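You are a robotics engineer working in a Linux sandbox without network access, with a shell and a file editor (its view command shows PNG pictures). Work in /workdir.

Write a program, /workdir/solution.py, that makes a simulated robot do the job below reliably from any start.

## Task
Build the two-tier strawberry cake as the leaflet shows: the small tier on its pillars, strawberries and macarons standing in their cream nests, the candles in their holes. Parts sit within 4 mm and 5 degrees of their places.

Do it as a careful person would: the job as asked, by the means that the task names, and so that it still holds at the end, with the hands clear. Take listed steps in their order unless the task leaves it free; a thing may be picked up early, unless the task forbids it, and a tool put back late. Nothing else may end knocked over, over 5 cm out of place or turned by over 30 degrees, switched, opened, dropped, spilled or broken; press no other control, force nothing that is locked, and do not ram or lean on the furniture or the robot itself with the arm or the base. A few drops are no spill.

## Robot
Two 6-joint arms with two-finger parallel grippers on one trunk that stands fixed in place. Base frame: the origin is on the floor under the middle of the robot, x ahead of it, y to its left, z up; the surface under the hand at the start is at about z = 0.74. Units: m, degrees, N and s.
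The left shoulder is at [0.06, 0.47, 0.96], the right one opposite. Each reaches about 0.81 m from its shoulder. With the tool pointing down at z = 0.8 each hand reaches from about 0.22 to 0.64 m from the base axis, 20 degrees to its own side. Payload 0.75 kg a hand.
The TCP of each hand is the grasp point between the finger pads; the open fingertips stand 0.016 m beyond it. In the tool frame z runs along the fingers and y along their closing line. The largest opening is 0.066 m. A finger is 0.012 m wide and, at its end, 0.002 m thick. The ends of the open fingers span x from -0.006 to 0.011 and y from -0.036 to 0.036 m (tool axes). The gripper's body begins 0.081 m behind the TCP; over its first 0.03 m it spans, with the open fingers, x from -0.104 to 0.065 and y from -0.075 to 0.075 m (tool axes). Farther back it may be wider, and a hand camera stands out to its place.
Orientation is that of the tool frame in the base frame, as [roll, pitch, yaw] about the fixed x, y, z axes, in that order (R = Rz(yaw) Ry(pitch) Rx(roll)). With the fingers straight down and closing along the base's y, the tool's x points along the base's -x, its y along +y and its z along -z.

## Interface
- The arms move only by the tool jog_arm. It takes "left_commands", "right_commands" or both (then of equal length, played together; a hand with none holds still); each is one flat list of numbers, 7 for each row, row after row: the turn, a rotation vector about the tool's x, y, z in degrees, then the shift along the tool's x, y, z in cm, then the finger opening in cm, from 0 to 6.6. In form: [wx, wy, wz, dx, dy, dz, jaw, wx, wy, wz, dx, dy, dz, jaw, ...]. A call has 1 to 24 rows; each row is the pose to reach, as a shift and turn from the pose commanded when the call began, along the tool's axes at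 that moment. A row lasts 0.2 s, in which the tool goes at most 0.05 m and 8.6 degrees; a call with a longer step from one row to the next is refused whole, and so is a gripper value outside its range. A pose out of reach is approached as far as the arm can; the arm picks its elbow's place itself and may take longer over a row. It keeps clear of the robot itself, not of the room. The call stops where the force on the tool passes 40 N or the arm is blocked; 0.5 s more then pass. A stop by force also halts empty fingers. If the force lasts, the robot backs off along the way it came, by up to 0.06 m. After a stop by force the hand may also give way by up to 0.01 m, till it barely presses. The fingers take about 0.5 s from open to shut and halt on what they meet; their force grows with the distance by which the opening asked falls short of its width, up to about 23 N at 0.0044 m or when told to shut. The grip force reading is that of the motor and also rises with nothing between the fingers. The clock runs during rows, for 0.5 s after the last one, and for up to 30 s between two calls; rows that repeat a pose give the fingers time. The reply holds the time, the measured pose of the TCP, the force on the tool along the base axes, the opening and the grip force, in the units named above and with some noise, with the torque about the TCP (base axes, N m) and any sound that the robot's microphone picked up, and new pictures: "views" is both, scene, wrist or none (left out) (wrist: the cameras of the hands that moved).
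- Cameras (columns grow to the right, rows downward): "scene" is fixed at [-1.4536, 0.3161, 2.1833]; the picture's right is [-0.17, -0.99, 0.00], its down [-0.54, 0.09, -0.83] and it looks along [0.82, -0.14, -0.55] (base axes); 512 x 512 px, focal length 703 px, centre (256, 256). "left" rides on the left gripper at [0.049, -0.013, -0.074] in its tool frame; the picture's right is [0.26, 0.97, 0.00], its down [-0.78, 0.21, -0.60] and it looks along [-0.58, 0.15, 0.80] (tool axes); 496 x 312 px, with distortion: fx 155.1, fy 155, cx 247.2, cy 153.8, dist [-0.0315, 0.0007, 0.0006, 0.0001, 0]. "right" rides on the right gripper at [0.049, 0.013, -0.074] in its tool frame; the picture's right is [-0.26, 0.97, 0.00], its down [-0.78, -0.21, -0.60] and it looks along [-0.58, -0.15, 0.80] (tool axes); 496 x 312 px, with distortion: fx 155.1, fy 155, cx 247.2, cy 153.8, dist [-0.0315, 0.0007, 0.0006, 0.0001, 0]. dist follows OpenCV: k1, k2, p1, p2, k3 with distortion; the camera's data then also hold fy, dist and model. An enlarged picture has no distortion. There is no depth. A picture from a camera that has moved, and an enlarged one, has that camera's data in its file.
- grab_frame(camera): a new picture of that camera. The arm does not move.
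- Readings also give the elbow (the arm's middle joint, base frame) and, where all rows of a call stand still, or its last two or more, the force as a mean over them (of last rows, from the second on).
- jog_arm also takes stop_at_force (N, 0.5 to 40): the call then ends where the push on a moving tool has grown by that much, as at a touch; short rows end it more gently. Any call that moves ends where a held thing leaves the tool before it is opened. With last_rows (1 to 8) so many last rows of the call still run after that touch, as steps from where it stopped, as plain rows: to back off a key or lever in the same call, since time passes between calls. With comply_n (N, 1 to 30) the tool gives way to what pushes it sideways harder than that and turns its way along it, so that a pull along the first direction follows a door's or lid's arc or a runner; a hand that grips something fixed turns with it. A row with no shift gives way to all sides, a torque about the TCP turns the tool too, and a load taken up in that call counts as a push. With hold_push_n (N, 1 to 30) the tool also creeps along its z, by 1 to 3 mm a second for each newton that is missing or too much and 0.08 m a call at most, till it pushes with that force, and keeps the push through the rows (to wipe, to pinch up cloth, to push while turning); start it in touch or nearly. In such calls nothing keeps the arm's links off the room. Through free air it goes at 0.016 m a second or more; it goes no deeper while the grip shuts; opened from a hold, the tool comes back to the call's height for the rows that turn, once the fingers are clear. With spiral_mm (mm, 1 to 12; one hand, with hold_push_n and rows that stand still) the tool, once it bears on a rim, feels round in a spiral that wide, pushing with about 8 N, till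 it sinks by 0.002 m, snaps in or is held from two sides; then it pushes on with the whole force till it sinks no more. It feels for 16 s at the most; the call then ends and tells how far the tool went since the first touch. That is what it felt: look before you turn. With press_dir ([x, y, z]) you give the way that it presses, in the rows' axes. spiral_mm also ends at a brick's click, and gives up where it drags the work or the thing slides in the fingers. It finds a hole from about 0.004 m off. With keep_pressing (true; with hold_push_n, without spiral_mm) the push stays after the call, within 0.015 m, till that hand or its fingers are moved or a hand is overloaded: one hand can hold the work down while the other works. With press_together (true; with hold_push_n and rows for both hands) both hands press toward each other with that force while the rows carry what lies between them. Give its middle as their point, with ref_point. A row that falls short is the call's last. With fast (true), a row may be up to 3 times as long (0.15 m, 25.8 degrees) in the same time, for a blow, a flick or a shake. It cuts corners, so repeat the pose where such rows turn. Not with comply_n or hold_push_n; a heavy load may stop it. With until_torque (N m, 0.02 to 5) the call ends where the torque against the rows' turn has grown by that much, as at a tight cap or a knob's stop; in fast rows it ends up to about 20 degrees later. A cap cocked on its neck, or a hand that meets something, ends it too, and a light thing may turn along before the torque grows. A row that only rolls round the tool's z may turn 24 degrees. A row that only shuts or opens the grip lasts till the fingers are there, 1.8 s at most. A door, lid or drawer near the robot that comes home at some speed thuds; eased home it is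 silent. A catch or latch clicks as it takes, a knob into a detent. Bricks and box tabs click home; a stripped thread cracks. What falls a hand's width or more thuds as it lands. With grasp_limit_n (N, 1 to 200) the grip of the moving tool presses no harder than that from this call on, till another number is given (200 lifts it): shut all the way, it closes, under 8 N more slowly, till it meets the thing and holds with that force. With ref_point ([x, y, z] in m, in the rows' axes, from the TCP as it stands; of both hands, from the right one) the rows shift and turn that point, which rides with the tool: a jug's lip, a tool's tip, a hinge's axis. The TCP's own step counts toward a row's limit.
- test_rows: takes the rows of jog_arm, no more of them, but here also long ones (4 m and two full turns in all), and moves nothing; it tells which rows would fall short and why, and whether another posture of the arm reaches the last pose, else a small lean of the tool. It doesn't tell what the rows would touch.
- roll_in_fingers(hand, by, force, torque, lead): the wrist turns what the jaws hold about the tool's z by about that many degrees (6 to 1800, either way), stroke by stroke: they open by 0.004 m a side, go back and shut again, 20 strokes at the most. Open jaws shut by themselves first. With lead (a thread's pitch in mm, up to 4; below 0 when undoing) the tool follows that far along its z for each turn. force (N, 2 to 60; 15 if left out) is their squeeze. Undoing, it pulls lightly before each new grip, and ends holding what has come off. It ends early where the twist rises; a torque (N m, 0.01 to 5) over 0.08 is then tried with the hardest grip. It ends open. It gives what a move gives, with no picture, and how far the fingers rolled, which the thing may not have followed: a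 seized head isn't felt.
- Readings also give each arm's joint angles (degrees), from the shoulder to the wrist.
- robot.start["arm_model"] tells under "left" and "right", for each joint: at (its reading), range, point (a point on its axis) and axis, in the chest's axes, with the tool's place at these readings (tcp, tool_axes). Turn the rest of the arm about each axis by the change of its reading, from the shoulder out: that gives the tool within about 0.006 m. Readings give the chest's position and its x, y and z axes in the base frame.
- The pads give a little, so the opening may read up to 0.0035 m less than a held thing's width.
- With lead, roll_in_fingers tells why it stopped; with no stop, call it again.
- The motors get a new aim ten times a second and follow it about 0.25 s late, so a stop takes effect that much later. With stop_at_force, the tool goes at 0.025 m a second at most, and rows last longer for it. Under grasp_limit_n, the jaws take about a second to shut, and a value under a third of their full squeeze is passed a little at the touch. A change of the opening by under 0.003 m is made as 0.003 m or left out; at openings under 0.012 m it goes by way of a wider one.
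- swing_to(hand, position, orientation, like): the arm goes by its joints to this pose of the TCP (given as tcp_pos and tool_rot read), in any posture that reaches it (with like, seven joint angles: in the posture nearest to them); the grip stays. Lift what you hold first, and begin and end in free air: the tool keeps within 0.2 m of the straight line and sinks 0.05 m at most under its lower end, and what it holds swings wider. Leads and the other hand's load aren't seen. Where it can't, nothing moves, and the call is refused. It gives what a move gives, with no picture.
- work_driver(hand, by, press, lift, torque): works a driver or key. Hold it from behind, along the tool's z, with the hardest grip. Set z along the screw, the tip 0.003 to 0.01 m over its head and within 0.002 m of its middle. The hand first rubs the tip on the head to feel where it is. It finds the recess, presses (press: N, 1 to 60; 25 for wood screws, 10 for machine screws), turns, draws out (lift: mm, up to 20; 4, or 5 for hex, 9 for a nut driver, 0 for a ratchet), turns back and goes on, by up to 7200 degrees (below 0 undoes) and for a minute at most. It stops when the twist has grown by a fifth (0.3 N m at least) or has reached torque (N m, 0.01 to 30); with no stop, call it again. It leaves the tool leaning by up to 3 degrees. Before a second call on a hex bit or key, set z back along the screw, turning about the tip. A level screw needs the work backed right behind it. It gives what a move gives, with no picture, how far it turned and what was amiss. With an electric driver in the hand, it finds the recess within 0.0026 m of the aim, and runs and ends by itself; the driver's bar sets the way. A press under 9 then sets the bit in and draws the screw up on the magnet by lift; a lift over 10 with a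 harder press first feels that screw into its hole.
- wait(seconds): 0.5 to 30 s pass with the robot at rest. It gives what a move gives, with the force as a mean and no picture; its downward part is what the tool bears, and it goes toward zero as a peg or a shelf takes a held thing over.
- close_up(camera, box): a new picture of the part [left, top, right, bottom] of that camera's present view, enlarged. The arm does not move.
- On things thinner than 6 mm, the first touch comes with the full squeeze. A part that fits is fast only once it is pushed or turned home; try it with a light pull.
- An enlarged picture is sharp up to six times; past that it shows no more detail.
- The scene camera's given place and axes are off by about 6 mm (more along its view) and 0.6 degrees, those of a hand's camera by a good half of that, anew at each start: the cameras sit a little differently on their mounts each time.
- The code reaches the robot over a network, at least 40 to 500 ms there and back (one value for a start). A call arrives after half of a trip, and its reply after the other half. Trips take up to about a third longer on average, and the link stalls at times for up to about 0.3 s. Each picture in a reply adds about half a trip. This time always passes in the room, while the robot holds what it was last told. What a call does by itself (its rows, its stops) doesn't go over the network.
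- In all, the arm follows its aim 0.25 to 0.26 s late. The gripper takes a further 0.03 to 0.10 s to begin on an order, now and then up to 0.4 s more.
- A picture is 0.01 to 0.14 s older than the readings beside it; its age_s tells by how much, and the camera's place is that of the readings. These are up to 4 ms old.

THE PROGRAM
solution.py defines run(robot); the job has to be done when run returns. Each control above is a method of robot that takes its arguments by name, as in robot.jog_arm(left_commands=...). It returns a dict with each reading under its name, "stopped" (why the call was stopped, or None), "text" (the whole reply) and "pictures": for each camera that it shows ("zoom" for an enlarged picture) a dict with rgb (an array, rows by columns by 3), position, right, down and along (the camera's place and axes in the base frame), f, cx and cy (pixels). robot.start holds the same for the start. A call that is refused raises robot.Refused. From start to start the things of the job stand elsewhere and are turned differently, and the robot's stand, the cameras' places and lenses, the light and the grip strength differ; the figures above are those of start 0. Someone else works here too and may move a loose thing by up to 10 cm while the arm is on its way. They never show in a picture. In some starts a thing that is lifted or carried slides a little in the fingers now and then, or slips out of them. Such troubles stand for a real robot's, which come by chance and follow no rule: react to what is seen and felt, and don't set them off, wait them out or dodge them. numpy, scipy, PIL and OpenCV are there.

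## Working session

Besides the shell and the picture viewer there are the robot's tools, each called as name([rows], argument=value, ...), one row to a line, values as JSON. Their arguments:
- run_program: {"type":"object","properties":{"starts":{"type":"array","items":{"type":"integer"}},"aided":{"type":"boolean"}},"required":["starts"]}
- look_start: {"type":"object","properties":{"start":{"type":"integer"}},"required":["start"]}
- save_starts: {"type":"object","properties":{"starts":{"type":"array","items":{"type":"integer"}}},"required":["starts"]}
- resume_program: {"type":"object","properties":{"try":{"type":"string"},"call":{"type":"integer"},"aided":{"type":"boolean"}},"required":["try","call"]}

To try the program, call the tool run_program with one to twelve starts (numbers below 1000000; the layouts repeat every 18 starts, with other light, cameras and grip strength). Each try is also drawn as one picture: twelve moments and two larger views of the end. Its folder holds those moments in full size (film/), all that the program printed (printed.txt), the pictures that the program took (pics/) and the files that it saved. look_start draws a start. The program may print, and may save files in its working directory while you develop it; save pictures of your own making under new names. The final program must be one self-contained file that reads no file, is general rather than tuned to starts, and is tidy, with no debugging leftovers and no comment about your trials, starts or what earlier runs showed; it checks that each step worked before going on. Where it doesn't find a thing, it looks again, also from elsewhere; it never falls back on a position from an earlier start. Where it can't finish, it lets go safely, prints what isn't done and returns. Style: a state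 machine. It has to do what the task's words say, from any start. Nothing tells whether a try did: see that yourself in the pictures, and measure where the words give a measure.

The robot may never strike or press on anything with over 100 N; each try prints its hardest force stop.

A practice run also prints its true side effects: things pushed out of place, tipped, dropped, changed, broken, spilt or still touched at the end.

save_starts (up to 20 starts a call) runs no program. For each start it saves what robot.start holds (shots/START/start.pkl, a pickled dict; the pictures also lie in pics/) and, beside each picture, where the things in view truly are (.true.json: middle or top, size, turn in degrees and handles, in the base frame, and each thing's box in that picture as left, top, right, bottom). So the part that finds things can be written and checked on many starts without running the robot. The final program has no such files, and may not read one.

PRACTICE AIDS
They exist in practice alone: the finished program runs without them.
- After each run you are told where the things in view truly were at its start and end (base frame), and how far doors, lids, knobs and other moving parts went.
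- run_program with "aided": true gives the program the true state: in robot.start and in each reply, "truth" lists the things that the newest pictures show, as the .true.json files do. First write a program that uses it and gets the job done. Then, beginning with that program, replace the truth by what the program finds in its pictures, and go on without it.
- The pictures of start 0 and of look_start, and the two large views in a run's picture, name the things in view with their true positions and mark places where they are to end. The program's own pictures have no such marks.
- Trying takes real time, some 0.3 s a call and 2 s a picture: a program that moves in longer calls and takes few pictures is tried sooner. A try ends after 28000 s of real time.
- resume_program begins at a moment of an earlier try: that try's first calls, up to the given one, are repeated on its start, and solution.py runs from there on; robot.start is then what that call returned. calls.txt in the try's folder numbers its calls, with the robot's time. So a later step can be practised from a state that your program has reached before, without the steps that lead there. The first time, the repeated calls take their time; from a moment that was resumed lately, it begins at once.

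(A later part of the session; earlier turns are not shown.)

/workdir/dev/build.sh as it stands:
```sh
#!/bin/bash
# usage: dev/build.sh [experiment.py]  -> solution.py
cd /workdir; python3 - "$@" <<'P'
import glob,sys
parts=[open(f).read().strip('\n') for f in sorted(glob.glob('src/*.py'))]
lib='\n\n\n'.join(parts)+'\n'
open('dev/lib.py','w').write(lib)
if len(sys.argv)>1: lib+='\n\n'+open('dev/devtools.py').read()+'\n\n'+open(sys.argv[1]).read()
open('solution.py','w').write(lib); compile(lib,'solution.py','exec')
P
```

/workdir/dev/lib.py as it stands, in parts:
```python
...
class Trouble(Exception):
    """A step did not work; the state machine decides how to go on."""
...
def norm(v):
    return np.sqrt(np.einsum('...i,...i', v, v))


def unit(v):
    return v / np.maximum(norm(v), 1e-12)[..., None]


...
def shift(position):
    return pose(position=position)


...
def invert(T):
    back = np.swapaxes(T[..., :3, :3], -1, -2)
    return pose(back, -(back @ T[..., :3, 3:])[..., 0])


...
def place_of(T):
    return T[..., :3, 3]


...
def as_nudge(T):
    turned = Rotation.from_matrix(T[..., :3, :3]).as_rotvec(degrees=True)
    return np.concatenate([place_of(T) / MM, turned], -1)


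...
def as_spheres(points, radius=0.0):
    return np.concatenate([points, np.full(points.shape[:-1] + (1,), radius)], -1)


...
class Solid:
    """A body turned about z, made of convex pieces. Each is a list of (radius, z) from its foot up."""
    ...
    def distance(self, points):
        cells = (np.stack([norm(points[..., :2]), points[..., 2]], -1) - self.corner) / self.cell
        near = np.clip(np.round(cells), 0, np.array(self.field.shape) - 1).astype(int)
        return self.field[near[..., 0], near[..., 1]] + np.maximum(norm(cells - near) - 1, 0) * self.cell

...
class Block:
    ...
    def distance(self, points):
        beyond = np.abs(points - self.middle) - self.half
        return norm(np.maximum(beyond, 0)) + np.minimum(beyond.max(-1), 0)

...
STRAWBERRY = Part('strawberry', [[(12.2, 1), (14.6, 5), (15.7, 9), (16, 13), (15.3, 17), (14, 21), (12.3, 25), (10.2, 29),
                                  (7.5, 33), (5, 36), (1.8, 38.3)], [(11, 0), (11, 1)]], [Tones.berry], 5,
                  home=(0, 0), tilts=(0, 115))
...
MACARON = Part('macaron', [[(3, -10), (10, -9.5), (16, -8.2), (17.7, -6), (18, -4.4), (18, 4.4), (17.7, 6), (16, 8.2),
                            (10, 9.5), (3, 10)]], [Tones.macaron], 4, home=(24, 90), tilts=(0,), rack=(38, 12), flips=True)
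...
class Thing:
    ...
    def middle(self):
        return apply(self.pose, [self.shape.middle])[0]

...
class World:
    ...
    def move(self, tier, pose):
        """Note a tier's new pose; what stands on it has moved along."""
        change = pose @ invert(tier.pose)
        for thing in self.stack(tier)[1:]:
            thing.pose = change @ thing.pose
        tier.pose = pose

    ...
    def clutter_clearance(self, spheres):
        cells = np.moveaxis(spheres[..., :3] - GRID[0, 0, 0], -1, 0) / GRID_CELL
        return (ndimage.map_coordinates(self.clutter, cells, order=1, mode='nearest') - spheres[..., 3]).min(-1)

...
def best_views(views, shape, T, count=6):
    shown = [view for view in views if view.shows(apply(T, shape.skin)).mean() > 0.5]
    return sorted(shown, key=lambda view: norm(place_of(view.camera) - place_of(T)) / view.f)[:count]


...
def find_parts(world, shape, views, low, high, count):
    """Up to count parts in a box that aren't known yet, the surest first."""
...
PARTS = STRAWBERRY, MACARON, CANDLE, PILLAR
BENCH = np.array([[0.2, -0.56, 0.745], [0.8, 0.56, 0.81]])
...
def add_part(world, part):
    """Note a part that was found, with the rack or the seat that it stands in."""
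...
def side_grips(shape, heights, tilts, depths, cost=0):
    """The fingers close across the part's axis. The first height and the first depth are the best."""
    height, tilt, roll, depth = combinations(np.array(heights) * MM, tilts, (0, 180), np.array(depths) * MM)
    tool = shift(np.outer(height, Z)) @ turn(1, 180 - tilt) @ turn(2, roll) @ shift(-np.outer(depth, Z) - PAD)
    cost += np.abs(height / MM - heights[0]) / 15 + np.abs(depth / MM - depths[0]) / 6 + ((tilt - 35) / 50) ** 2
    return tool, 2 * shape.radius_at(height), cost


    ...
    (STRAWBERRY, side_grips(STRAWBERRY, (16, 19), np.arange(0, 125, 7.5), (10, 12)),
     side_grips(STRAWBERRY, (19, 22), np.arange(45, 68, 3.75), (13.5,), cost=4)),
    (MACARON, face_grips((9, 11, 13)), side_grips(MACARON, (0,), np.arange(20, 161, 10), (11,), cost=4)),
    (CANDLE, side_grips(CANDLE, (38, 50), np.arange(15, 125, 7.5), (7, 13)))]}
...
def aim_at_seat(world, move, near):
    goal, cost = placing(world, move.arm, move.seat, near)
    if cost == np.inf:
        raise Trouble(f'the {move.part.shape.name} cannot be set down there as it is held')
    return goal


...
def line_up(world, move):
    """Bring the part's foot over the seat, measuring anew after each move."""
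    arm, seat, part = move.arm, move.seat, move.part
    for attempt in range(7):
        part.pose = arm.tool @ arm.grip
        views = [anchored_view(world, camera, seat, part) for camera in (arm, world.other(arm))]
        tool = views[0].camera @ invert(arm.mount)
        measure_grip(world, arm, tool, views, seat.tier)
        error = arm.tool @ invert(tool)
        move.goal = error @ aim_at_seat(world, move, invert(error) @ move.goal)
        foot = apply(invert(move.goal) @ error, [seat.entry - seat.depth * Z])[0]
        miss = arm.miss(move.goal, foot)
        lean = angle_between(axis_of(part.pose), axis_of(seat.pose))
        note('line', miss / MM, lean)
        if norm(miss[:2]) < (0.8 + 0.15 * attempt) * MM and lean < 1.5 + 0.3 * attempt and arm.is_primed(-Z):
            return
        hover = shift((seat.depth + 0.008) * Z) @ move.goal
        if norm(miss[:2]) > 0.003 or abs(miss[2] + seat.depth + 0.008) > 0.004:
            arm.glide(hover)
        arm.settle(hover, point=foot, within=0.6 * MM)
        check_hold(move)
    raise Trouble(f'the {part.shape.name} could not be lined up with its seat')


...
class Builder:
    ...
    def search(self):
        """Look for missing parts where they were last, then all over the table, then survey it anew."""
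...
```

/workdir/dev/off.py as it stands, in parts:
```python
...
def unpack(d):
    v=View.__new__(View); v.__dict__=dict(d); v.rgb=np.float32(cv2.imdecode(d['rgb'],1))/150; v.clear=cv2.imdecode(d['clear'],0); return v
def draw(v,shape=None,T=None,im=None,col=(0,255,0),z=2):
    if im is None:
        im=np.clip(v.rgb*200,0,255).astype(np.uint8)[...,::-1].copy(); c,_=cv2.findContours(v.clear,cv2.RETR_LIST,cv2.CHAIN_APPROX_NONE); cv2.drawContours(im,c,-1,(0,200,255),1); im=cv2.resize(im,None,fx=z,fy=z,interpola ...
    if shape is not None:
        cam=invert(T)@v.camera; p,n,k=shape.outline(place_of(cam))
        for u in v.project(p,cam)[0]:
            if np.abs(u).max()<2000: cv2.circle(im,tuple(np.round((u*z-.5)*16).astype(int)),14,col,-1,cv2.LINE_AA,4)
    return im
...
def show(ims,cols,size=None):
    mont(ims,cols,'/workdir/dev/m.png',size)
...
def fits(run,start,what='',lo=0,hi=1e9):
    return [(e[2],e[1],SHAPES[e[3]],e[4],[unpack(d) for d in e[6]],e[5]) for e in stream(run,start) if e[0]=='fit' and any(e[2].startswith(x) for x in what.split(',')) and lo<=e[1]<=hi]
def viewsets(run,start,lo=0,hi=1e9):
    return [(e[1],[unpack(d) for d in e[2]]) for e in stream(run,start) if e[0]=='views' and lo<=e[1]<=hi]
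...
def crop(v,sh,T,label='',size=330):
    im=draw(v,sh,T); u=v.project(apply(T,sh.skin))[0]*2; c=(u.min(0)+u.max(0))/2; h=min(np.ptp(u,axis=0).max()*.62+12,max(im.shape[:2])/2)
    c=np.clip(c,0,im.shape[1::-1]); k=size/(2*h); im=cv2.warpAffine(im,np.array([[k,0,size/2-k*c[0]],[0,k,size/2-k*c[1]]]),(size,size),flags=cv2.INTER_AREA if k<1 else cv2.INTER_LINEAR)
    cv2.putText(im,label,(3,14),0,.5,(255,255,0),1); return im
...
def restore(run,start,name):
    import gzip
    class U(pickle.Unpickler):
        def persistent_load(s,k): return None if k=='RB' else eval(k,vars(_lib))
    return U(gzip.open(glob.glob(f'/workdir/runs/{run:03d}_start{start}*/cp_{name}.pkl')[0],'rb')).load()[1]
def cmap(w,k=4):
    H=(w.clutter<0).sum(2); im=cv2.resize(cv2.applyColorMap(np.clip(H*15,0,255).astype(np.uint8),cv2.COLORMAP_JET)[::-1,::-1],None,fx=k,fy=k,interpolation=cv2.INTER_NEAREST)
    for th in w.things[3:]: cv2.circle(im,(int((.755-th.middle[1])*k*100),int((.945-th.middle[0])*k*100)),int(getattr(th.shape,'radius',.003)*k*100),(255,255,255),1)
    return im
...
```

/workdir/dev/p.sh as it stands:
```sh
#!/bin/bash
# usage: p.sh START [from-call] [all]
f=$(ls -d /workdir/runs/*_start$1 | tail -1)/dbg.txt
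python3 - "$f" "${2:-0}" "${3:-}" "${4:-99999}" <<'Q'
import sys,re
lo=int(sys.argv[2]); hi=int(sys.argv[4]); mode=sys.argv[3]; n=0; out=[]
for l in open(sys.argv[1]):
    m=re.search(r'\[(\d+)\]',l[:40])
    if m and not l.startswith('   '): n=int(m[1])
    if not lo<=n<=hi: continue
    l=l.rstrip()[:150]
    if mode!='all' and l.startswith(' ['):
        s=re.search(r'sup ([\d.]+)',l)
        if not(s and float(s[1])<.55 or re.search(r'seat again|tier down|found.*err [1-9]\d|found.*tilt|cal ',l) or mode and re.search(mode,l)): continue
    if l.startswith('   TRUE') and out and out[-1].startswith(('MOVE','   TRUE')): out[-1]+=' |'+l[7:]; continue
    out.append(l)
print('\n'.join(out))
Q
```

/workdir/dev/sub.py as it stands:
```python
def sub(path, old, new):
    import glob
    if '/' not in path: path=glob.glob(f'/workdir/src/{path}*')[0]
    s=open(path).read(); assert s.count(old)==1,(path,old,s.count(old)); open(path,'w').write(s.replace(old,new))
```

View /workdir/dev/m.png

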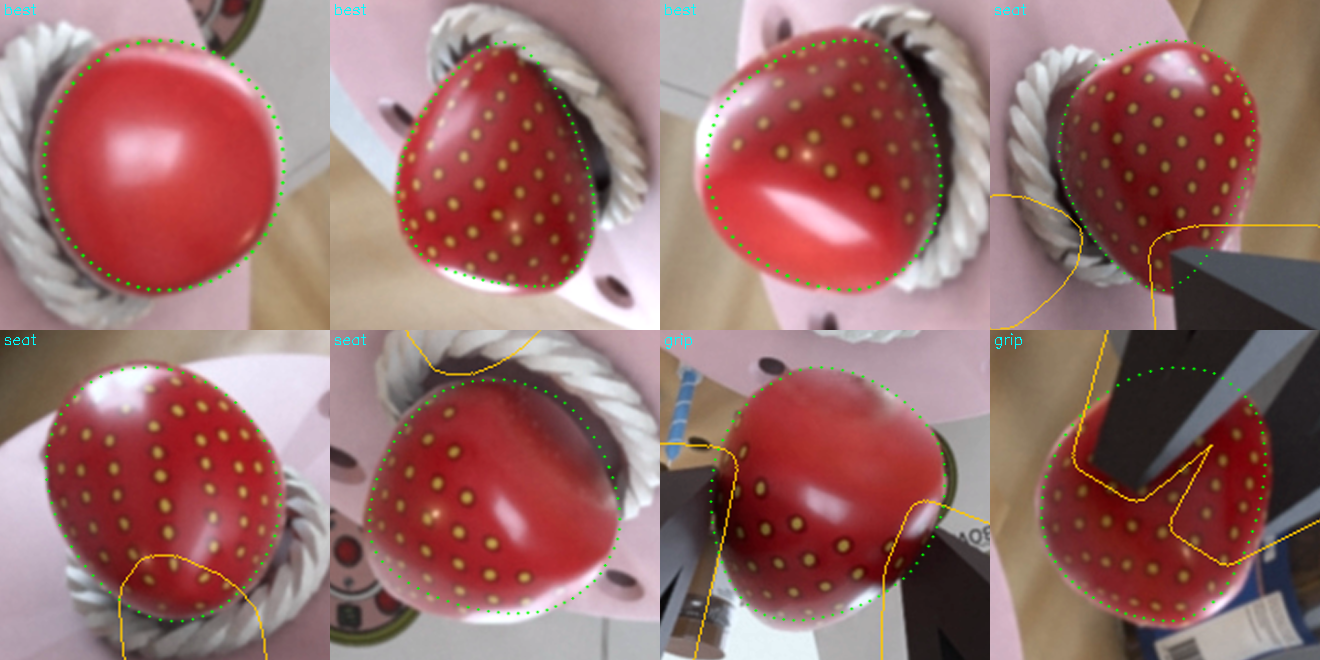

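```bash
cd /workdir/dev; cat > ed1.py <<'E'
from sub import sub
sub('70','''(13.5,), cost=4)),
    (MACARON''','''(13.5,), cost=4),
     side_grips(STRAWBERRY, (13, 16), np.arange(75, 165, 7.5), (14,), cost=6)),
    (MACARON''')
sub('80','''        move.goal = error @ aim_at_seat(world, move, invert(error) @ move.goal)
''','''        move.goal = error @ aim_at_seat(world, move, invert(error) @ move.goal)
        if norm(as_nudge(invert(arm.tool) @ move.goal)[3:]) > 35:
            raise Trouble(f'the {part.shape.name} has swung in the {arm.name} hand')
''')
E
python3 ed1.py; ./build.sh; cd ..; grep -n "near sup 0.5" runs/05[34]*/dbg.txt; dev/p.sh 19 0 '' | cut -c1-170 | head -120
```

```text
runs/053_start5/dbg.txt:254: [580] near sup 0.52 [67] [35] [-1.3 -0.9 -0.4 -1.   0.7  8.5]
runs/053_start5/dbg.txt:255: [581] near sup 0.55 [67] [37] [-1.1 -1.  -0.5 -0.8  0.6  7.7]
>calibrate [0] t0
 [17] cal [0.3 0.4]
 [30] cal [0.3 0.5]
 [44] cal [0.4 0.6]
 [58] cal [0.5 0.9]
>survey [58] t128
 [113] found strawberry (646,376,759) home err 124
 [113] found strawberry (444,84,753) tilt 113 err 3
 [113] found macaron (608,183,764) home err 56
 [113] found macaron (430,-5,763) home err 302
 [113] found candle (579,-429,787) home err 50
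MOVE [113] t226 pillar right c0.1 (635,-260,797) -> (573,-25,814) tilt 37/37 | [-0.4 -0.3 -0. ] 0
MOVE [146] t312 pillar right c0.0 (633,-311,797) -> (574,-86,814) tilt 29/29 | [-0.3 -0.6 -0. ] 0
MOVE [201] t433 pillar right c0.0 (631,-363,797) -> (512,-27,814) tilt 29/29 | [ 0.3 -1.4 -0. ] 0
MOVE [251] t548 pillar right c0.0 (631,-416,797) -> (514,-88,814) tilt 30/29 | [ 0.4 -0.7 -0. ] 0
>examine [291] t637
MOVE [301] t667 strawberry right c1.0 (322,-48,758) -> (605,-115,821) tilt 29/29 | [ 2.   0.1 -0.2] 0
>examine [332] t734
>search [342] t794
 [352] found strawberry (444,85,754) tilt 105 err 3
>examine [352] t817
 [361] found strawberry (444,85,754) tilt 107 err 2
MOVE [361] t844 strawberry right c7.9 (444,85,754) -> (485,-119,821) tilt 30/82
 [379] anchor right sup 0.39 [64] [25] [ 2.5  1.4 -1.1  0.3 -0.4  0.1]
 [387] anchor right sup 0.00 [54] [0] [ 0. -0.  0.  0.  0.  0.]
 [388] anchor right sup 0.00 [53] [0] [ 0. -0.  0.  0.  0.  0.]
TROUBLE [388] insert the large tier is not where it was ['insert', 'line_up', 'anchored_view', 'anchor']
>recover [388] t920
>recover_held [388] t920
>locate [390] t927
 [397] anchor right sup 0.35 [71] [25] [ 1.6  1.3 -1.6  0.2 -0.6 -0.1]
 [403] anchor right sup 0.00 [57] [0] [ 0.  0.  0.  0.  0. -0.]
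 [404] anchor right sup 0.00 [56] [0] [ 0.  0.  0.  0.  0. -0.]
TROUBLE [404] insert the large tier is not where it was ['insert', 'line_up', 'anchored_view', 'anchor']
>recover [404] t955
>recover_held [404] t955
>locate [406] t962
 [413] anchor right sup 0.35 [79] [28] [ 1.7  1.8 -1.6  0.1 -0.7  0. ]
 [420] anchor right sup 0.00 [55] [0] [ 0. -0.  0.  0.  0.  0.]
 [421] anchor right sup 0.00 [54] [0] [ 0. -0.  0.  0.  0.  0.]
TROUBLE [421] insert the large tier is not where it was ['insert', 'line_up', 'anchored_view', 'anchor']
>recover [421] t995
>recover_held [421] t995
>locate [423] t1002
>examine [433] t1034
 [443] found strawberry (363,-182,752) tilt 115 err 7
MOVE [443] t1070 strawberry right c2.5 (363,-182,752) -> (485,-119,821) tilt 48/67
 [458] anchor right sup 0.43 [169] [72] [ 0.2 -0.2 -0.1 -0.1 -0.5  0. ]
 [476] anchor right sup 0.49 [143] [70] [ 0.1  0.2 -0.2 -0.2 -0.5  0.1]
   TRUE [ 0.2 -2.  -0.2] 0
>examine [476] t1151
MOVE [485] t1179 strawberry left c1.0 (290,302,758) -> (602,5,821) tilt 44/45 | [-0.2  0.  -0.2] 0
>examine [537] t1284
MOVE [546] t1310 strawberry left c0.6 (645,376,758) -> (481,1,821) tilt 23/22 | [-0.  -0.2 -0.2] 0
HAUL [586] t1395 large tier c0.1 (543,-57,1°) (493,-86,1°)  [('left', 38), ('right', 30)]
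>locate [608] t1471
MOVE [612] t1481 macaron left c5.1 (606,287,764) -> (410,-86,821) tilt 0/30 | [ 1. -0. -0.] 90
MOVE [651] t1563 macaron right c4.4 (410,-86,832) -> (500,-172,821) tilt 0/0 | [ 1. -1. -0.] 90
MOVE [682] t1631 macaron left c6.2 (607,235,764) -> (410,-86,821) tilt 7/30 | [ 91. -87.  -0.] 90
MOVE [729] t1731 macaron right c5.4 (410,-86,832) -> (586,-83,821) tilt 0/37 | [-86. -91.  -0.] 90
MOVE [769] t1820 macaron left c0.8 (608,183,764) -> (410,-86,821) tilt 30/30 | [ 90. -87.  -0.] 90
MOVE [800] t1883 macaron right c4.8 (410,-86,832) -> (496,4,821) tilt 0/30
>survey [840] t1983
 [892] found macaron (609,131,763) home err 108
 [892] found candle (580,-429,787) home err 51
>locate [892] t2072
MOVE [899] t2100 macaron right c4.8 (496,4,832) -> (410,-86,821) tilt 30/0 | [ 90.  -87.3  -0. ] 90
MOVE [960] t2234 macaron left c0.9 (609,131,763) -> (496,4,821) tilt 30/30
 [995] anchor right sup 0.54 [82] [44] [-1.3 -1.7  1.5  0.2  0.2 -0.2]
   TRUE [   3.7 -177.    -0. ] 90
>choose_haul [995] t2312
HAUL [995] t2312 large tier c0.1 (497,-84,1°) (513,-56,1°)  [('left', 38), ('right', 30)]
>locate [1019] t2392
>choose_haul [1023] t2402
>inspect [1023] t2402
>choose_haul [1039] t2436
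HAUL [1039] t2436 small tier c2.9 (374,-364,-150°) (342,-348,-82°) (323,-200,-82°) (325,-199,-85°)  [('right', 22)]
   !! 1050 jog_arm stopped in row 18 (right hand): the held thing left the tool; the commanded pose is now the measured one []
TROUBLE [1050] slide_tier a move ended early: stopped in row 18 (right hand): the held thing left the tool; the commanded pose is now the measured one
>recover [1050] t2486
>locate [1053] t2493
 [1059] small sup 0.09 [165 172] [14 16] [  -1.3   -1.7    3.6    0.1    0.2 -178.1]
 [1065] small sup 0.08 [168 172 173 164 181] [11 11 11 15 19] [  2.1  -4.9  -0.    0.6  -0.9 173.8]
>choose_haul [1071] t2526
HAUL [1071] t2526 small tier c4.0 (329,-273,-85°) (329,-273,-85°) (511,-59,-85°) (511,-59,-85°) seat [('left', 45), ('right', 38)]
 [1075] near sup 0.02 [131] [3] [ 0.1 -1.  -0.3  0.1  0.1 -2.2]
 [1076] near sup 0.01 [130] [1] [1.4 0.2 0.2 0.  0.  0. ]
TROUBLE [1076] take_tier the small tier is not where it was ['take_tier', 'take_tier', 'come_near']
>recover [1076] t2539
>locate [1076] t2539
 [1082] small sup 0.01 [172 164] [3 2] [ -2.1  -0.3   0.5  -0.    0.  172.4]
 [1089] small sup 0.02 [173 164 174 178 173] [2 3 3 3 6] [  1.9   3.3  -3.3   0.1  -0.1 169.5]
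>choose_haul [1095] t2582
HAUL [1095] t2582 small tier c2.9 (374,-363,-83°) (365,-366,-65°) (299,-222,-65°) (310,-219,-85°)  [('right', 7)]
   !! 1103 jog_arm stopped in row 15 (right hand): the held thing left the tool; the commanded pose is now the measured one []
TROUBLE [1103] slide_tier a move ended early: stopped in row 15 (right hand): the held thing left the tool; the commanded pose is now the measured one
>recover [1103] t2616
>locate [1106] t2624
 [1114] small sup 0.09 [176 173] [16 15] [ 2.1 -6.4 -0.2  0.  -0.  27.9]
 [1120] small sup 0.06 [171 175 176 157 173] [11  6 14  8 12] [  -0.6   -3.4    1.6   -0.2    0.1 -130.5]
>choose_haul [1126] t2664
HAUL [1126] t2664 small tier c4.0 (336,-313,-68°) (338,-312,-63°) (291,-216,-63°) (280,-219,-85°)  [('right', 30)]
>locate [1138] t2710
>choose_haul [1144] t2724
HAUL [1144] t2724 small tier c3.1 (282,-225,-85°) (282,-225,-85°) (511,-59,-85°) (511,-59,-85°) seat [('left', 30), ('right', 30)]
 [1170] tier down [0. 0. 0.] [ 0.9 -0.2 13.5]
>locate [1174] t2816
 [1188] seat again sup 0.68 [167 143 158] [103 105 110] [-0.   0.4 -0.1  0.7  0.6  0.3]
>examine [1188] t2842
MOVE [1199] t2876 strawberry left c0.9 (721,272,758) -> (512,-59,926) tilt 46/44 | [-0.2  1.2  0.9] 0
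MOVE [1235] t2961 candle right c0.1 (584,-245,787) -> (522,-18,919) tilt 30/29 | [-0.5  0.3  1.1] 0
MOVE [1273] t3047 candle right c0.1 (583,-290,788) -> (554,-55,919) tilt 30/29 | [-0.1  0.4  0.9] 0
MOVE [1309] t3128 candle right c0.1 (582,-337,788) -> (476,-37,920) tilt 21/22 | [ 0.8 -0.2 -0.2] 0
MOVE [1353] t3225 candle right c0.1 (581,-382,787) -> (529,-97,918) tilt 21/22 | [ 0.2 -0.1  1.2] 0
MOVE [1397] t3323 candle right c0.1 (580,-429,787) -> (481,-87,919) tilt 22/22 | [ 0.3 -1.   0.5] 0
>inspect [1435] t3410
 [1446] anchor left sup 0.30 [53] [16] [-1.   0.7  0.3  0.1  0.5 -0. ]
 [1447] anchor left sup 0.30 [53] [16] [-1.1  0.7  0.2  0.2  0.5 -0. ]
TROUBLE [1447] inspect the small tier is not where it was ['inspect', 'inspect_cake', 'anchor']
>recover [1447] t3426
```

```bash
cd /workdir/dev; cat > t46.py <<'E'
from off import *
ims=[]
for lo,hi in ((379,379),(387,387),(458,458),(476,476),(1446,1446),(995,995)):
    for k,n,sh,T,vs,g in fits(54,'19','anchor',lo,hi):
        im=draw(vs[0],sh,g,z=1.3); cv2.putText(im,f'{n} {k}',(5,20),0,.7,(255,255,0),2); ims.append(im); print(n,place_of(vs[0].camera), unit(place_of(vs[0].camera)-place_of(g))[2])
show(ims,2)
E
timeout 200 python3 t46.py; cd ..;  dev/p.sh 19 1435 all | cut -c1-150 | head -50
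```

```text
379 [ 0.46 -0.21  0.83] 0.10602331036567385
387 [ 0.46 -0.22  0.81] -0.014820665854697226
458 [ 0.42 -0.04  0.86] 0.3614264678273717
476 [ 0.4  -0.02  0.89] 0.4466659956954027
1446 [0.3  0.09 0.99] 0.268225693449439
995 [ 0.57 -0.2   0.96] 0.7349843669059353
 [1435] anchor right sup 0.90 [42] [38] [ 0.1 -1.6  0.2 -0.3 -0.2  0. ]
 [1435] seat sup 0.92 [79 55] [76 47] [ 0.3 -0.4  0.2 -0.8  0.2 -1. ]
   TRUE [ 0.3 -1.   0.5] 0
>inspect [1435] t3410
 [1439] anchor left sup 0.73 [90] [66] [ 0.1 -0.4  0.1 -0.3  0.2  0.1]
 [1441] anchor left sup 0.65 [69] [45] [ 1.7  1.5  1.1  0.1 -0.3 -0.7]
 [1444] anchor left sup 0.73 [129] [94] [ 0.1  0.2 -0.8  0.1 -0.   0.1]
 [1446] anchor left sup 0.30 [53] [16] [-1.   0.7  0.3  0.1  0.5 -0. ]
 [1447] anchor left sup 0.30 [53] [16] [-1.1  0.7  0.2  0.2  0.5 -0. ]
TROUBLE [1447] inspect the small tier is not where it was ['inspect', 'inspect_cake', 'anchor']
>recover [1447] t3426
>locate [1447] t3426
 [1451] cake sup 0.74 [88] [65] [ 0.2 -0.  -0.6  0.2 -0.2 -0.2]
 [1451] seat []
TROUBLE [1451] locate the right camera has no place to look from ['locate', 'check_seat', 'lookouts', 'post']
>recover [1451] t3440
>locate [1451] t3440
 [1451] seat []
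 [1454] anchor right sup 0.75 [67] [50] [ 0.1  0.4 -0.7  0.3 -0.1  0.2]
 [1459] anchor right sup 0.84 [55] [46] [ 0.9 -0.2 -0.5 -0.3 -0.1  0. ]
 [1462] anchor right sup 0.75 [59] [44] [ 0.   0.3 -0.   0.1 -0.1  0.1]
 [1462] seat again sup 0.93 [43 40 40] [39 39 36] [ 0.2 -0.4 -0.1  0.2  0.4  0.4]
>inspect [1462] t3461
 [1466] anchor left sup 0.82 [114] [93] [ 0.2  0.8 -0.6  0.1 -0.1  0.3]
 [1468] anchor left sup 0.41 [49] [20] [-0.2  1.5 -0.1  0.4  0.4 -0.1]
 [1471] anchor left sup 0.80 [120] [96] [ 0.1 -0.5  0.3 -0.2 -0.1  0.2]
 [1473] anchor left sup 0.52 [48] [25] [ 1.3 -0.9 -0.5  0.5 -0.2  0.5]
 [1477] anchor right sup 0.71 [101] [72] [-0.1 -1.1 -0.2 -0.1  0.   0.2]
 [1479] anchor right sup 0.27 [48] [13] [-0.4 -1.5  2.6 -0.3  0.1  0. ]
 [1480] anchor right sup 0.23 [52] [12] [-0.7 -1.6  2.6 -0.3  0.2  0. ]
TROUBLE [1480] inspect the small tier is not where it was ['inspect', 'inspect_cake', 'anchor']
>recover [1480] t3490
>locate [1480] t3490
 [1483] cake sup 0.86 [101] [87] [ 0.2  0.4 -1.   0.3 -0.4  0.2]
 [1483] seat []
 [1487] anchor right sup 0.74 [61] [45] [-0.  -0.9 -0.4  0.2  0.3  0. ]
 [1491] anchor right sup 0.90 [70] [63] [ 1.  -0.  -0.8  0.  -0.1  0. ]
TROUBLE [1491] locate the right camera has no place to look from ['locate', 'check_seat', 'lookouts', 'post']
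>recover [1491] t3515
>locate [1491] t3515
 [1491] seat []
TROUBLE [1491] locate the right camera has no place to look from ['locate', 'check_seat', 'lookouts', 'post']
>recover [1491] t3515
>locate [1491] t3515
>survey [1491] t3515
TROUBLE [1544] survey the small tier is nowhere to be seen ['survey', 'survey', 'find_small_tier']
>recover [1544] t3610
>locate [1544] t3610
 [1547] cake sup 0.78 [100] [78] [ 0.3  0.3 -1.1  0.6  0.2 -0. ]
 [1552] small sup 0.05 [172 174] [ 7 10] [   5.4   -2.     1.1    0.1    0.1 -145.4]
```

View /workdir/dev/m.png

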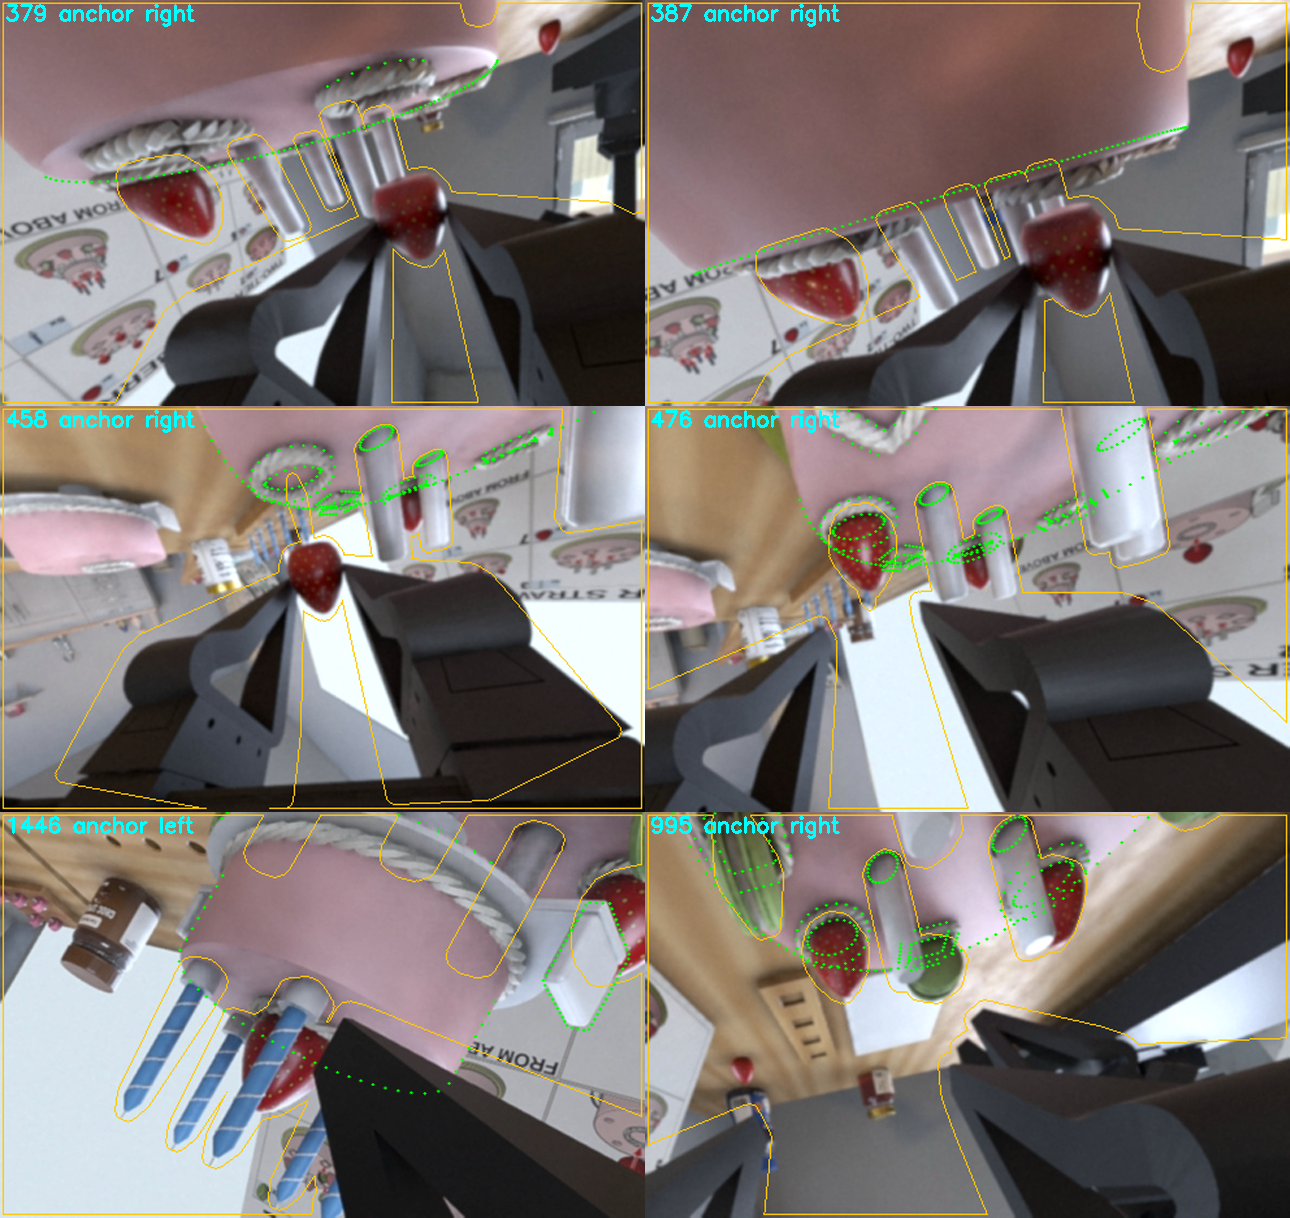

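```bash
cd /workdir/dev; nproc; cat > t48.py <<'E'
from off import *
import lib,re
from multiprocessing import Pool
def job(a):
    run,st=a
    d=glob.glob(f'/workdir/runs/{run:03d}_start{st}')[0]
    n=min(int(re.search(r'cp_(\d+)',f)[1]) for f in glob.glob(d+'/cp_*.pkl'))
    import gzip
    class U(pickle.Unpickler):
        def persistent_load(s,k): return None if k=='RB' else eval(k,vars(lib))
    b=U(gzip.open(f'{d}/cp_{n}.pkl','rb')).load()[1]; w=b.world
    f=open(d+'/log.pkl','rb')
    while True:
        e=pickle.load(f)
        if e[0]=='views': vs=[unpack(x) for x in e[2]]; break
    w.things=[t for t in w.things if not isinstance(t.shape,Part) and t not in w.racks]; w.racks=[]
    out=[f'--- {st}']; rec=[]; fa=lib.fit_anyhow
    def spy(*a): r=fa(*a); rec.append(r); return r
    lib.fit_anyhow=spy
    for sh in PARTS:
        rec.clear(); t0=time.time(); ps=find_parts(w,sh,vs,*BENCH,sh.count)
        for p in ps: add_part(w,p)
        rest=[(s,t) for t,s in rec if t not in ps and all(p.distance(t.middle)>.004 for p in ps)]
        out.append(f'{sh.name[:4]} '+' '.join('%.2f%s'%(s,'' if t.at_home else 'L') for t,s in sorted(rec,key=lambda r:-r[1]) if t in ps)+' | '+' '.join('%.2f%s(%d,%d)'%(s,'' if t.at_home else 'L',*t.middle[:2]*1000) for s,t in sorted(rest,key=lambda r:-r[0])[:1])+' t%d'%(time.time()-t0))
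    lib.fit_anyhow=fa
    return out[0]+'  '+'  '.join(out[1:])
if __name__=='__main__':
    jobs=[(int(os.path.basename(d)[:3]),d.split('start')[1]) for d in sorted(glob.glob('/workdir/runs/05[34]_start*'))]
    with Pool(4) as p:
        for r in p.imap(job,jobs): print(r,flush=True)
E
OMP_NUM_THREADS=1 timeout 550 python3 t48.py
```

```text
2
--- 0  stra 1.04 1.02 1.01 1.01 1.00 | 0.28L(300,-12) t36  maca 0.99 0.99 0.97 0.94 | 0.57(443,95) t24  cand 1.01 1.01 1.00 0.96 0.85 | 0.51L(784,516) t7  pill 1.03 1.00 0.99 0.96 | 0.59L(689,137) t8
--- 10  stra 1.05 1.04 1.02 1.02 0.98L | 0.53L(703,261) t34  maca 0.97 0.97 0.94 0.93 | 0.76(386,21) t22  cand 1.03 1.00 0.92 0.91 0.84 | 0.54(561,-360) t8  pill 1.05 1.03 1.01 1.00 | 0.52L(674,40) t7
--- 15  stra 1.05 1.04 1.03 1.03 1.01 | 0.56L(606,-149) t47  maca 0.98 0.97 0.97 0.96 | 0.66L(326,33) t23  cand 0.99 0.98 0.93 0.90 0.89 | 0.49L(725,367) t11  pill 1.04 0.97 0.92 0.89 | 0.60L(722,361) t10
--- 2  stra 1.04 1.01 0.99 0.98 0.96L | 0.61L(503,553) t33  maca 1.02 0.99 0.96 0.96 | 0.66L(445,113) t25  cand 1.01 1.01 1.00 0.98 0.93 | 0.64(589,-138) t9  pill 1.06 1.04 0.96 0.95 | 0.81L(743,-429) t8
--- 4  stra 1.05 1.05 1.05 1.03 1.01 |  t39  maca 0.99 0.96 0.95 0.91L | 0.69L(427,57) t26  cand 1.02 0.99 0.99 0.99 0.96 | 0.48(720,411) t12  pill 1.03 1.02 1.00 0.93 | 0.68L(706,-144) t9
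--- 5  stra 1.05 1.04 1.04 1.03 1.01 | 0.47L(293,266) t36  maca 0.97 0.96 0.95 0.93 | 0.65(600,50) t27  cand 1.01 0.94 0.94 0.93 0.91 | 0.49L(629,-413) t11  pill 0.94 0.94 0.86 | 0.63L(706,-117) t10
--- 8  stra 1.05 1.04 1.03 0.98 0.59L | 0.95L(665,119) t39  maca 1.01 0.97 0.95 0.93 | 0.60L(544,78) t27  cand 1.04 1.01 0.99 0.93 0.91 | 0.59L(709,440) t11  pill 1.01 1.00 1.00 0.99 | 0.66L(685,73) t9
--- 9  stra 1.05 1.04 1.03 1.00 0.99 | 0.43L(471,233) t42  maca 1.01 0.97 0.97 0.95 | 0.66L(609,47) t28  cand 1.02 1.00 0.98 0.97 0.97 | 0.47(719,407) t10  pill 1.04 1.02 0.99 0.97 | 0.66L(682,60) t9
--- 11  stra 1.05 1.05 1.04 1.03 0.69L | 0.50L(323,50) t36  maca 0.99 0.98 0.95 0.95 | 0.73L(417,5) t28  cand 1.02 0.98 0.98 0.97 0.95 | 0.53L(723,436) t10  pill 1.04 1.03 1.00 0.98 | 0.56L(692,422) t12
--- 13  stra 1.03 1.01 1.01 0.98 0.92L | 0.41L(320,176) t39  maca 1.00 0.97 0.97 0.94 | 0.66L(406,58) t24  cand 0.99 0.99 0.99 0.98 0.90 | 0.52L(592,-473) t10  pill 1.03 1.00 0.99 0.99 | 0.78(488,-541) t6
--- 14  stra 1.03 1.01 1.00 0.95 0.87L | 0.47L(334,100) t43  maca 0.99 0.99 0.94 0.91 | 0.65L(425,82) t35  cand 0.99 0.99 0.99 0.97 0.96 | 0.49L(743,454) t12  pill 1.01 0.99 0.99 0.98 | 0.60L(720,480) t9
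--- 16  stra 1.05 1.04 1.04 1.00 0.98L | 0.41L(344,85) t45  maca 1.00 0.98 0.95 0.94 | 0.60(429,13) t27  cand 1.02 1.01 0.98 0.98 0.97 | 0.44(714,411) t8  pill 1.02 1.00 0.97 0.95 | 0.65L(673,24) t9
--- 17  stra 1.06 1.04 0.99 0.98 0.60L | 1.00(700,415) t30  maca 0.98 0.98 0.97 0.95 | 0.71L(605,72) t23  cand 1.02 0.99 0.98 0.98 0.92 | 0.56L(732,440) t10  pill 0.97 0.96 0.95 0.94 | 0.66L(732,435) t8
--- 19  stra 1.05 1.03 1.03 1.01 0.84L | 0.65L(308,300) t34  maca 1.01 0.99 0.98 0.92L | 0.74(430,-4) t23  cand 1.00 0.99 0.96 0.94 0.90 | 0.55L(736,427) t10  pill 0.99 0.94 0.93 0.93 | 0.74L(692,-19) t8
--- 24  stra 1.03 1.01 1.01 0.99 0.96L | 0.54L(336,383) t46  maca 1.02 0.99 0.99 0.97 | 0.61L(432,113) t17  cand 1.02 1.02 1.00 0.98 0.97 | 0.58L(736,448) t4  pill 1.01 0.97 0.96 0.95 | 0.57L(676,89) t4
--- 28  stra 1.03 1.02 1.01 1.00 1.00 | 0.57L(441,360) t42  maca 0.97 0.96 0.96 0.92 | 0.67L(387,10) t16  cand 1.03 1.02 1.00 1.00 0.99 | 0.64L(719,409) t5  pill 1.04 1.02 1.01 0.99 | 0.57L(715,421) t4
```

```bash
cd /workdir; for s in 8 17; do dev/p.sh $s 0 'found straw' | grep -E 'straw|search|survey' | cut -c1-110; echo; done; cd dev; cat > t46.py <<'E'
from off import *
import re
ims=[]
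for run,st,p in ((53,'8',(.665,.119,.759)),(54,'17',(.7,.415,.759))):
    n=min(int(re.search(r'cp_(\d+)',f)[1]) for f in glob.glob(f'/workdir/runs/{run:03d}_start{st}/cp_*.pkl'))
    w=restore(run,st,str(n)).world; print(w.clutter_clearance(as_spheres(np.array([p]))))
    ims.append(cmap(w))
    vs=viewsets(run,st,0,n)[0][1]
    for v in best_views(vs,STRAWBERRY,shift(np.array(p)-.019*Z),2): ims.append(crop(v,Solid([(60,0),(60,40)],materials=[0]),shift(np.array(p)-.019*Z),st))
show(ims,3)
E
timeout 200 python3 t46.py
```

```text
>survey [56] t105
 [114] found strawberry (422,311,766) home err 7
 [114] found strawberry (616,378,758) home err 10
 [114] found strawberry (331,-31,759) home err 5
 [114] found strawberry (358,207,759) home err 7
>search [114] t190
>survey [114] t190
 [168] found strawberry (661,121,758) home err 7
 [406] found strawberry (331,-31,758) home err 5
MOVE [406] t755 strawberry right c0.9 (331,-31,758) -> (609,-111,822) tilt 30/29 | [ 1.4 -0.4 -0.2] 0
 [450] found strawberry (357,208,759) home err 7
MOVE [450] t852 strawberry left c1.1 (357,208,759) -> (489,-110,822) tilt 44/45
 [492] found strawberry (422,311,766) home err 7
MOVE [492] t943 strawberry left c1.0 (422,311,766) -> (610,10,822) tilt 51/52 | [-0.6  1.4 -0.2] 0
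 [551] found strawberry (615,377,759) home err 10
MOVE [551] t1057 strawberry left c0.7 (615,377,759) -> (490,11,822) tilt 21/22 | [-0.4 -1.6 -0.2] 0
 [986] found strawberry (662,121,758) home err 8
MOVE [986] t2000 strawberry left c1.2 (662,121,758) -> (518,-34,927) tilt 37/37 | [ 1.1 -0.   0.9] 0

>survey [59] t132
 [112] found strawberry (300,309,760) home err 3
 [112] found strawberry (507,169,767) home err 5
 [112] found strawberry (350,-77,758) home err 6
 [112] found strawberry (282,178,759) home err 4
>search [112] t221
>survey [112] t221
 [161] found strawberry (701,416,758) home err 5
 [372] found strawberry (350,-77,759) home err 6
MOVE [372] t792 strawberry right c1.0 (350,-77,759) -> (597,-88,822) tilt 29/29 | [ 1.1 -0.3 -0.2] 0
 [413] found strawberry (283,179,759) home err 5
MOVE [413] t897 strawberry left c1.0 (283,179,759) -> (477,-100,822) tilt 44/45 | [-0.3  0.9 -0.2] 0
 [458] found strawberry (508,170,767) home err 6
MOVE [458] t1000 strawberry left c1.1 (508,170,767) -> (584,32,822) tilt 36/37 | [ 1.3  0.1 -0.2] 0
 [503] found strawberry (301,309,759) home err 4
MOVE [503] t1097 strawberry left c0.7 (301,309,759) -> (465,20,822) tilt 29/29 | [ 0.9  1.3 -0.2] 0
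 [960] found strawberry (700,416,760) home err 5
MOVE [960] t2210 strawberry left c2.8 (700,416,760) -> (499,-31,927) tilt 38/37

-0.019707106781186527
-0.015
```

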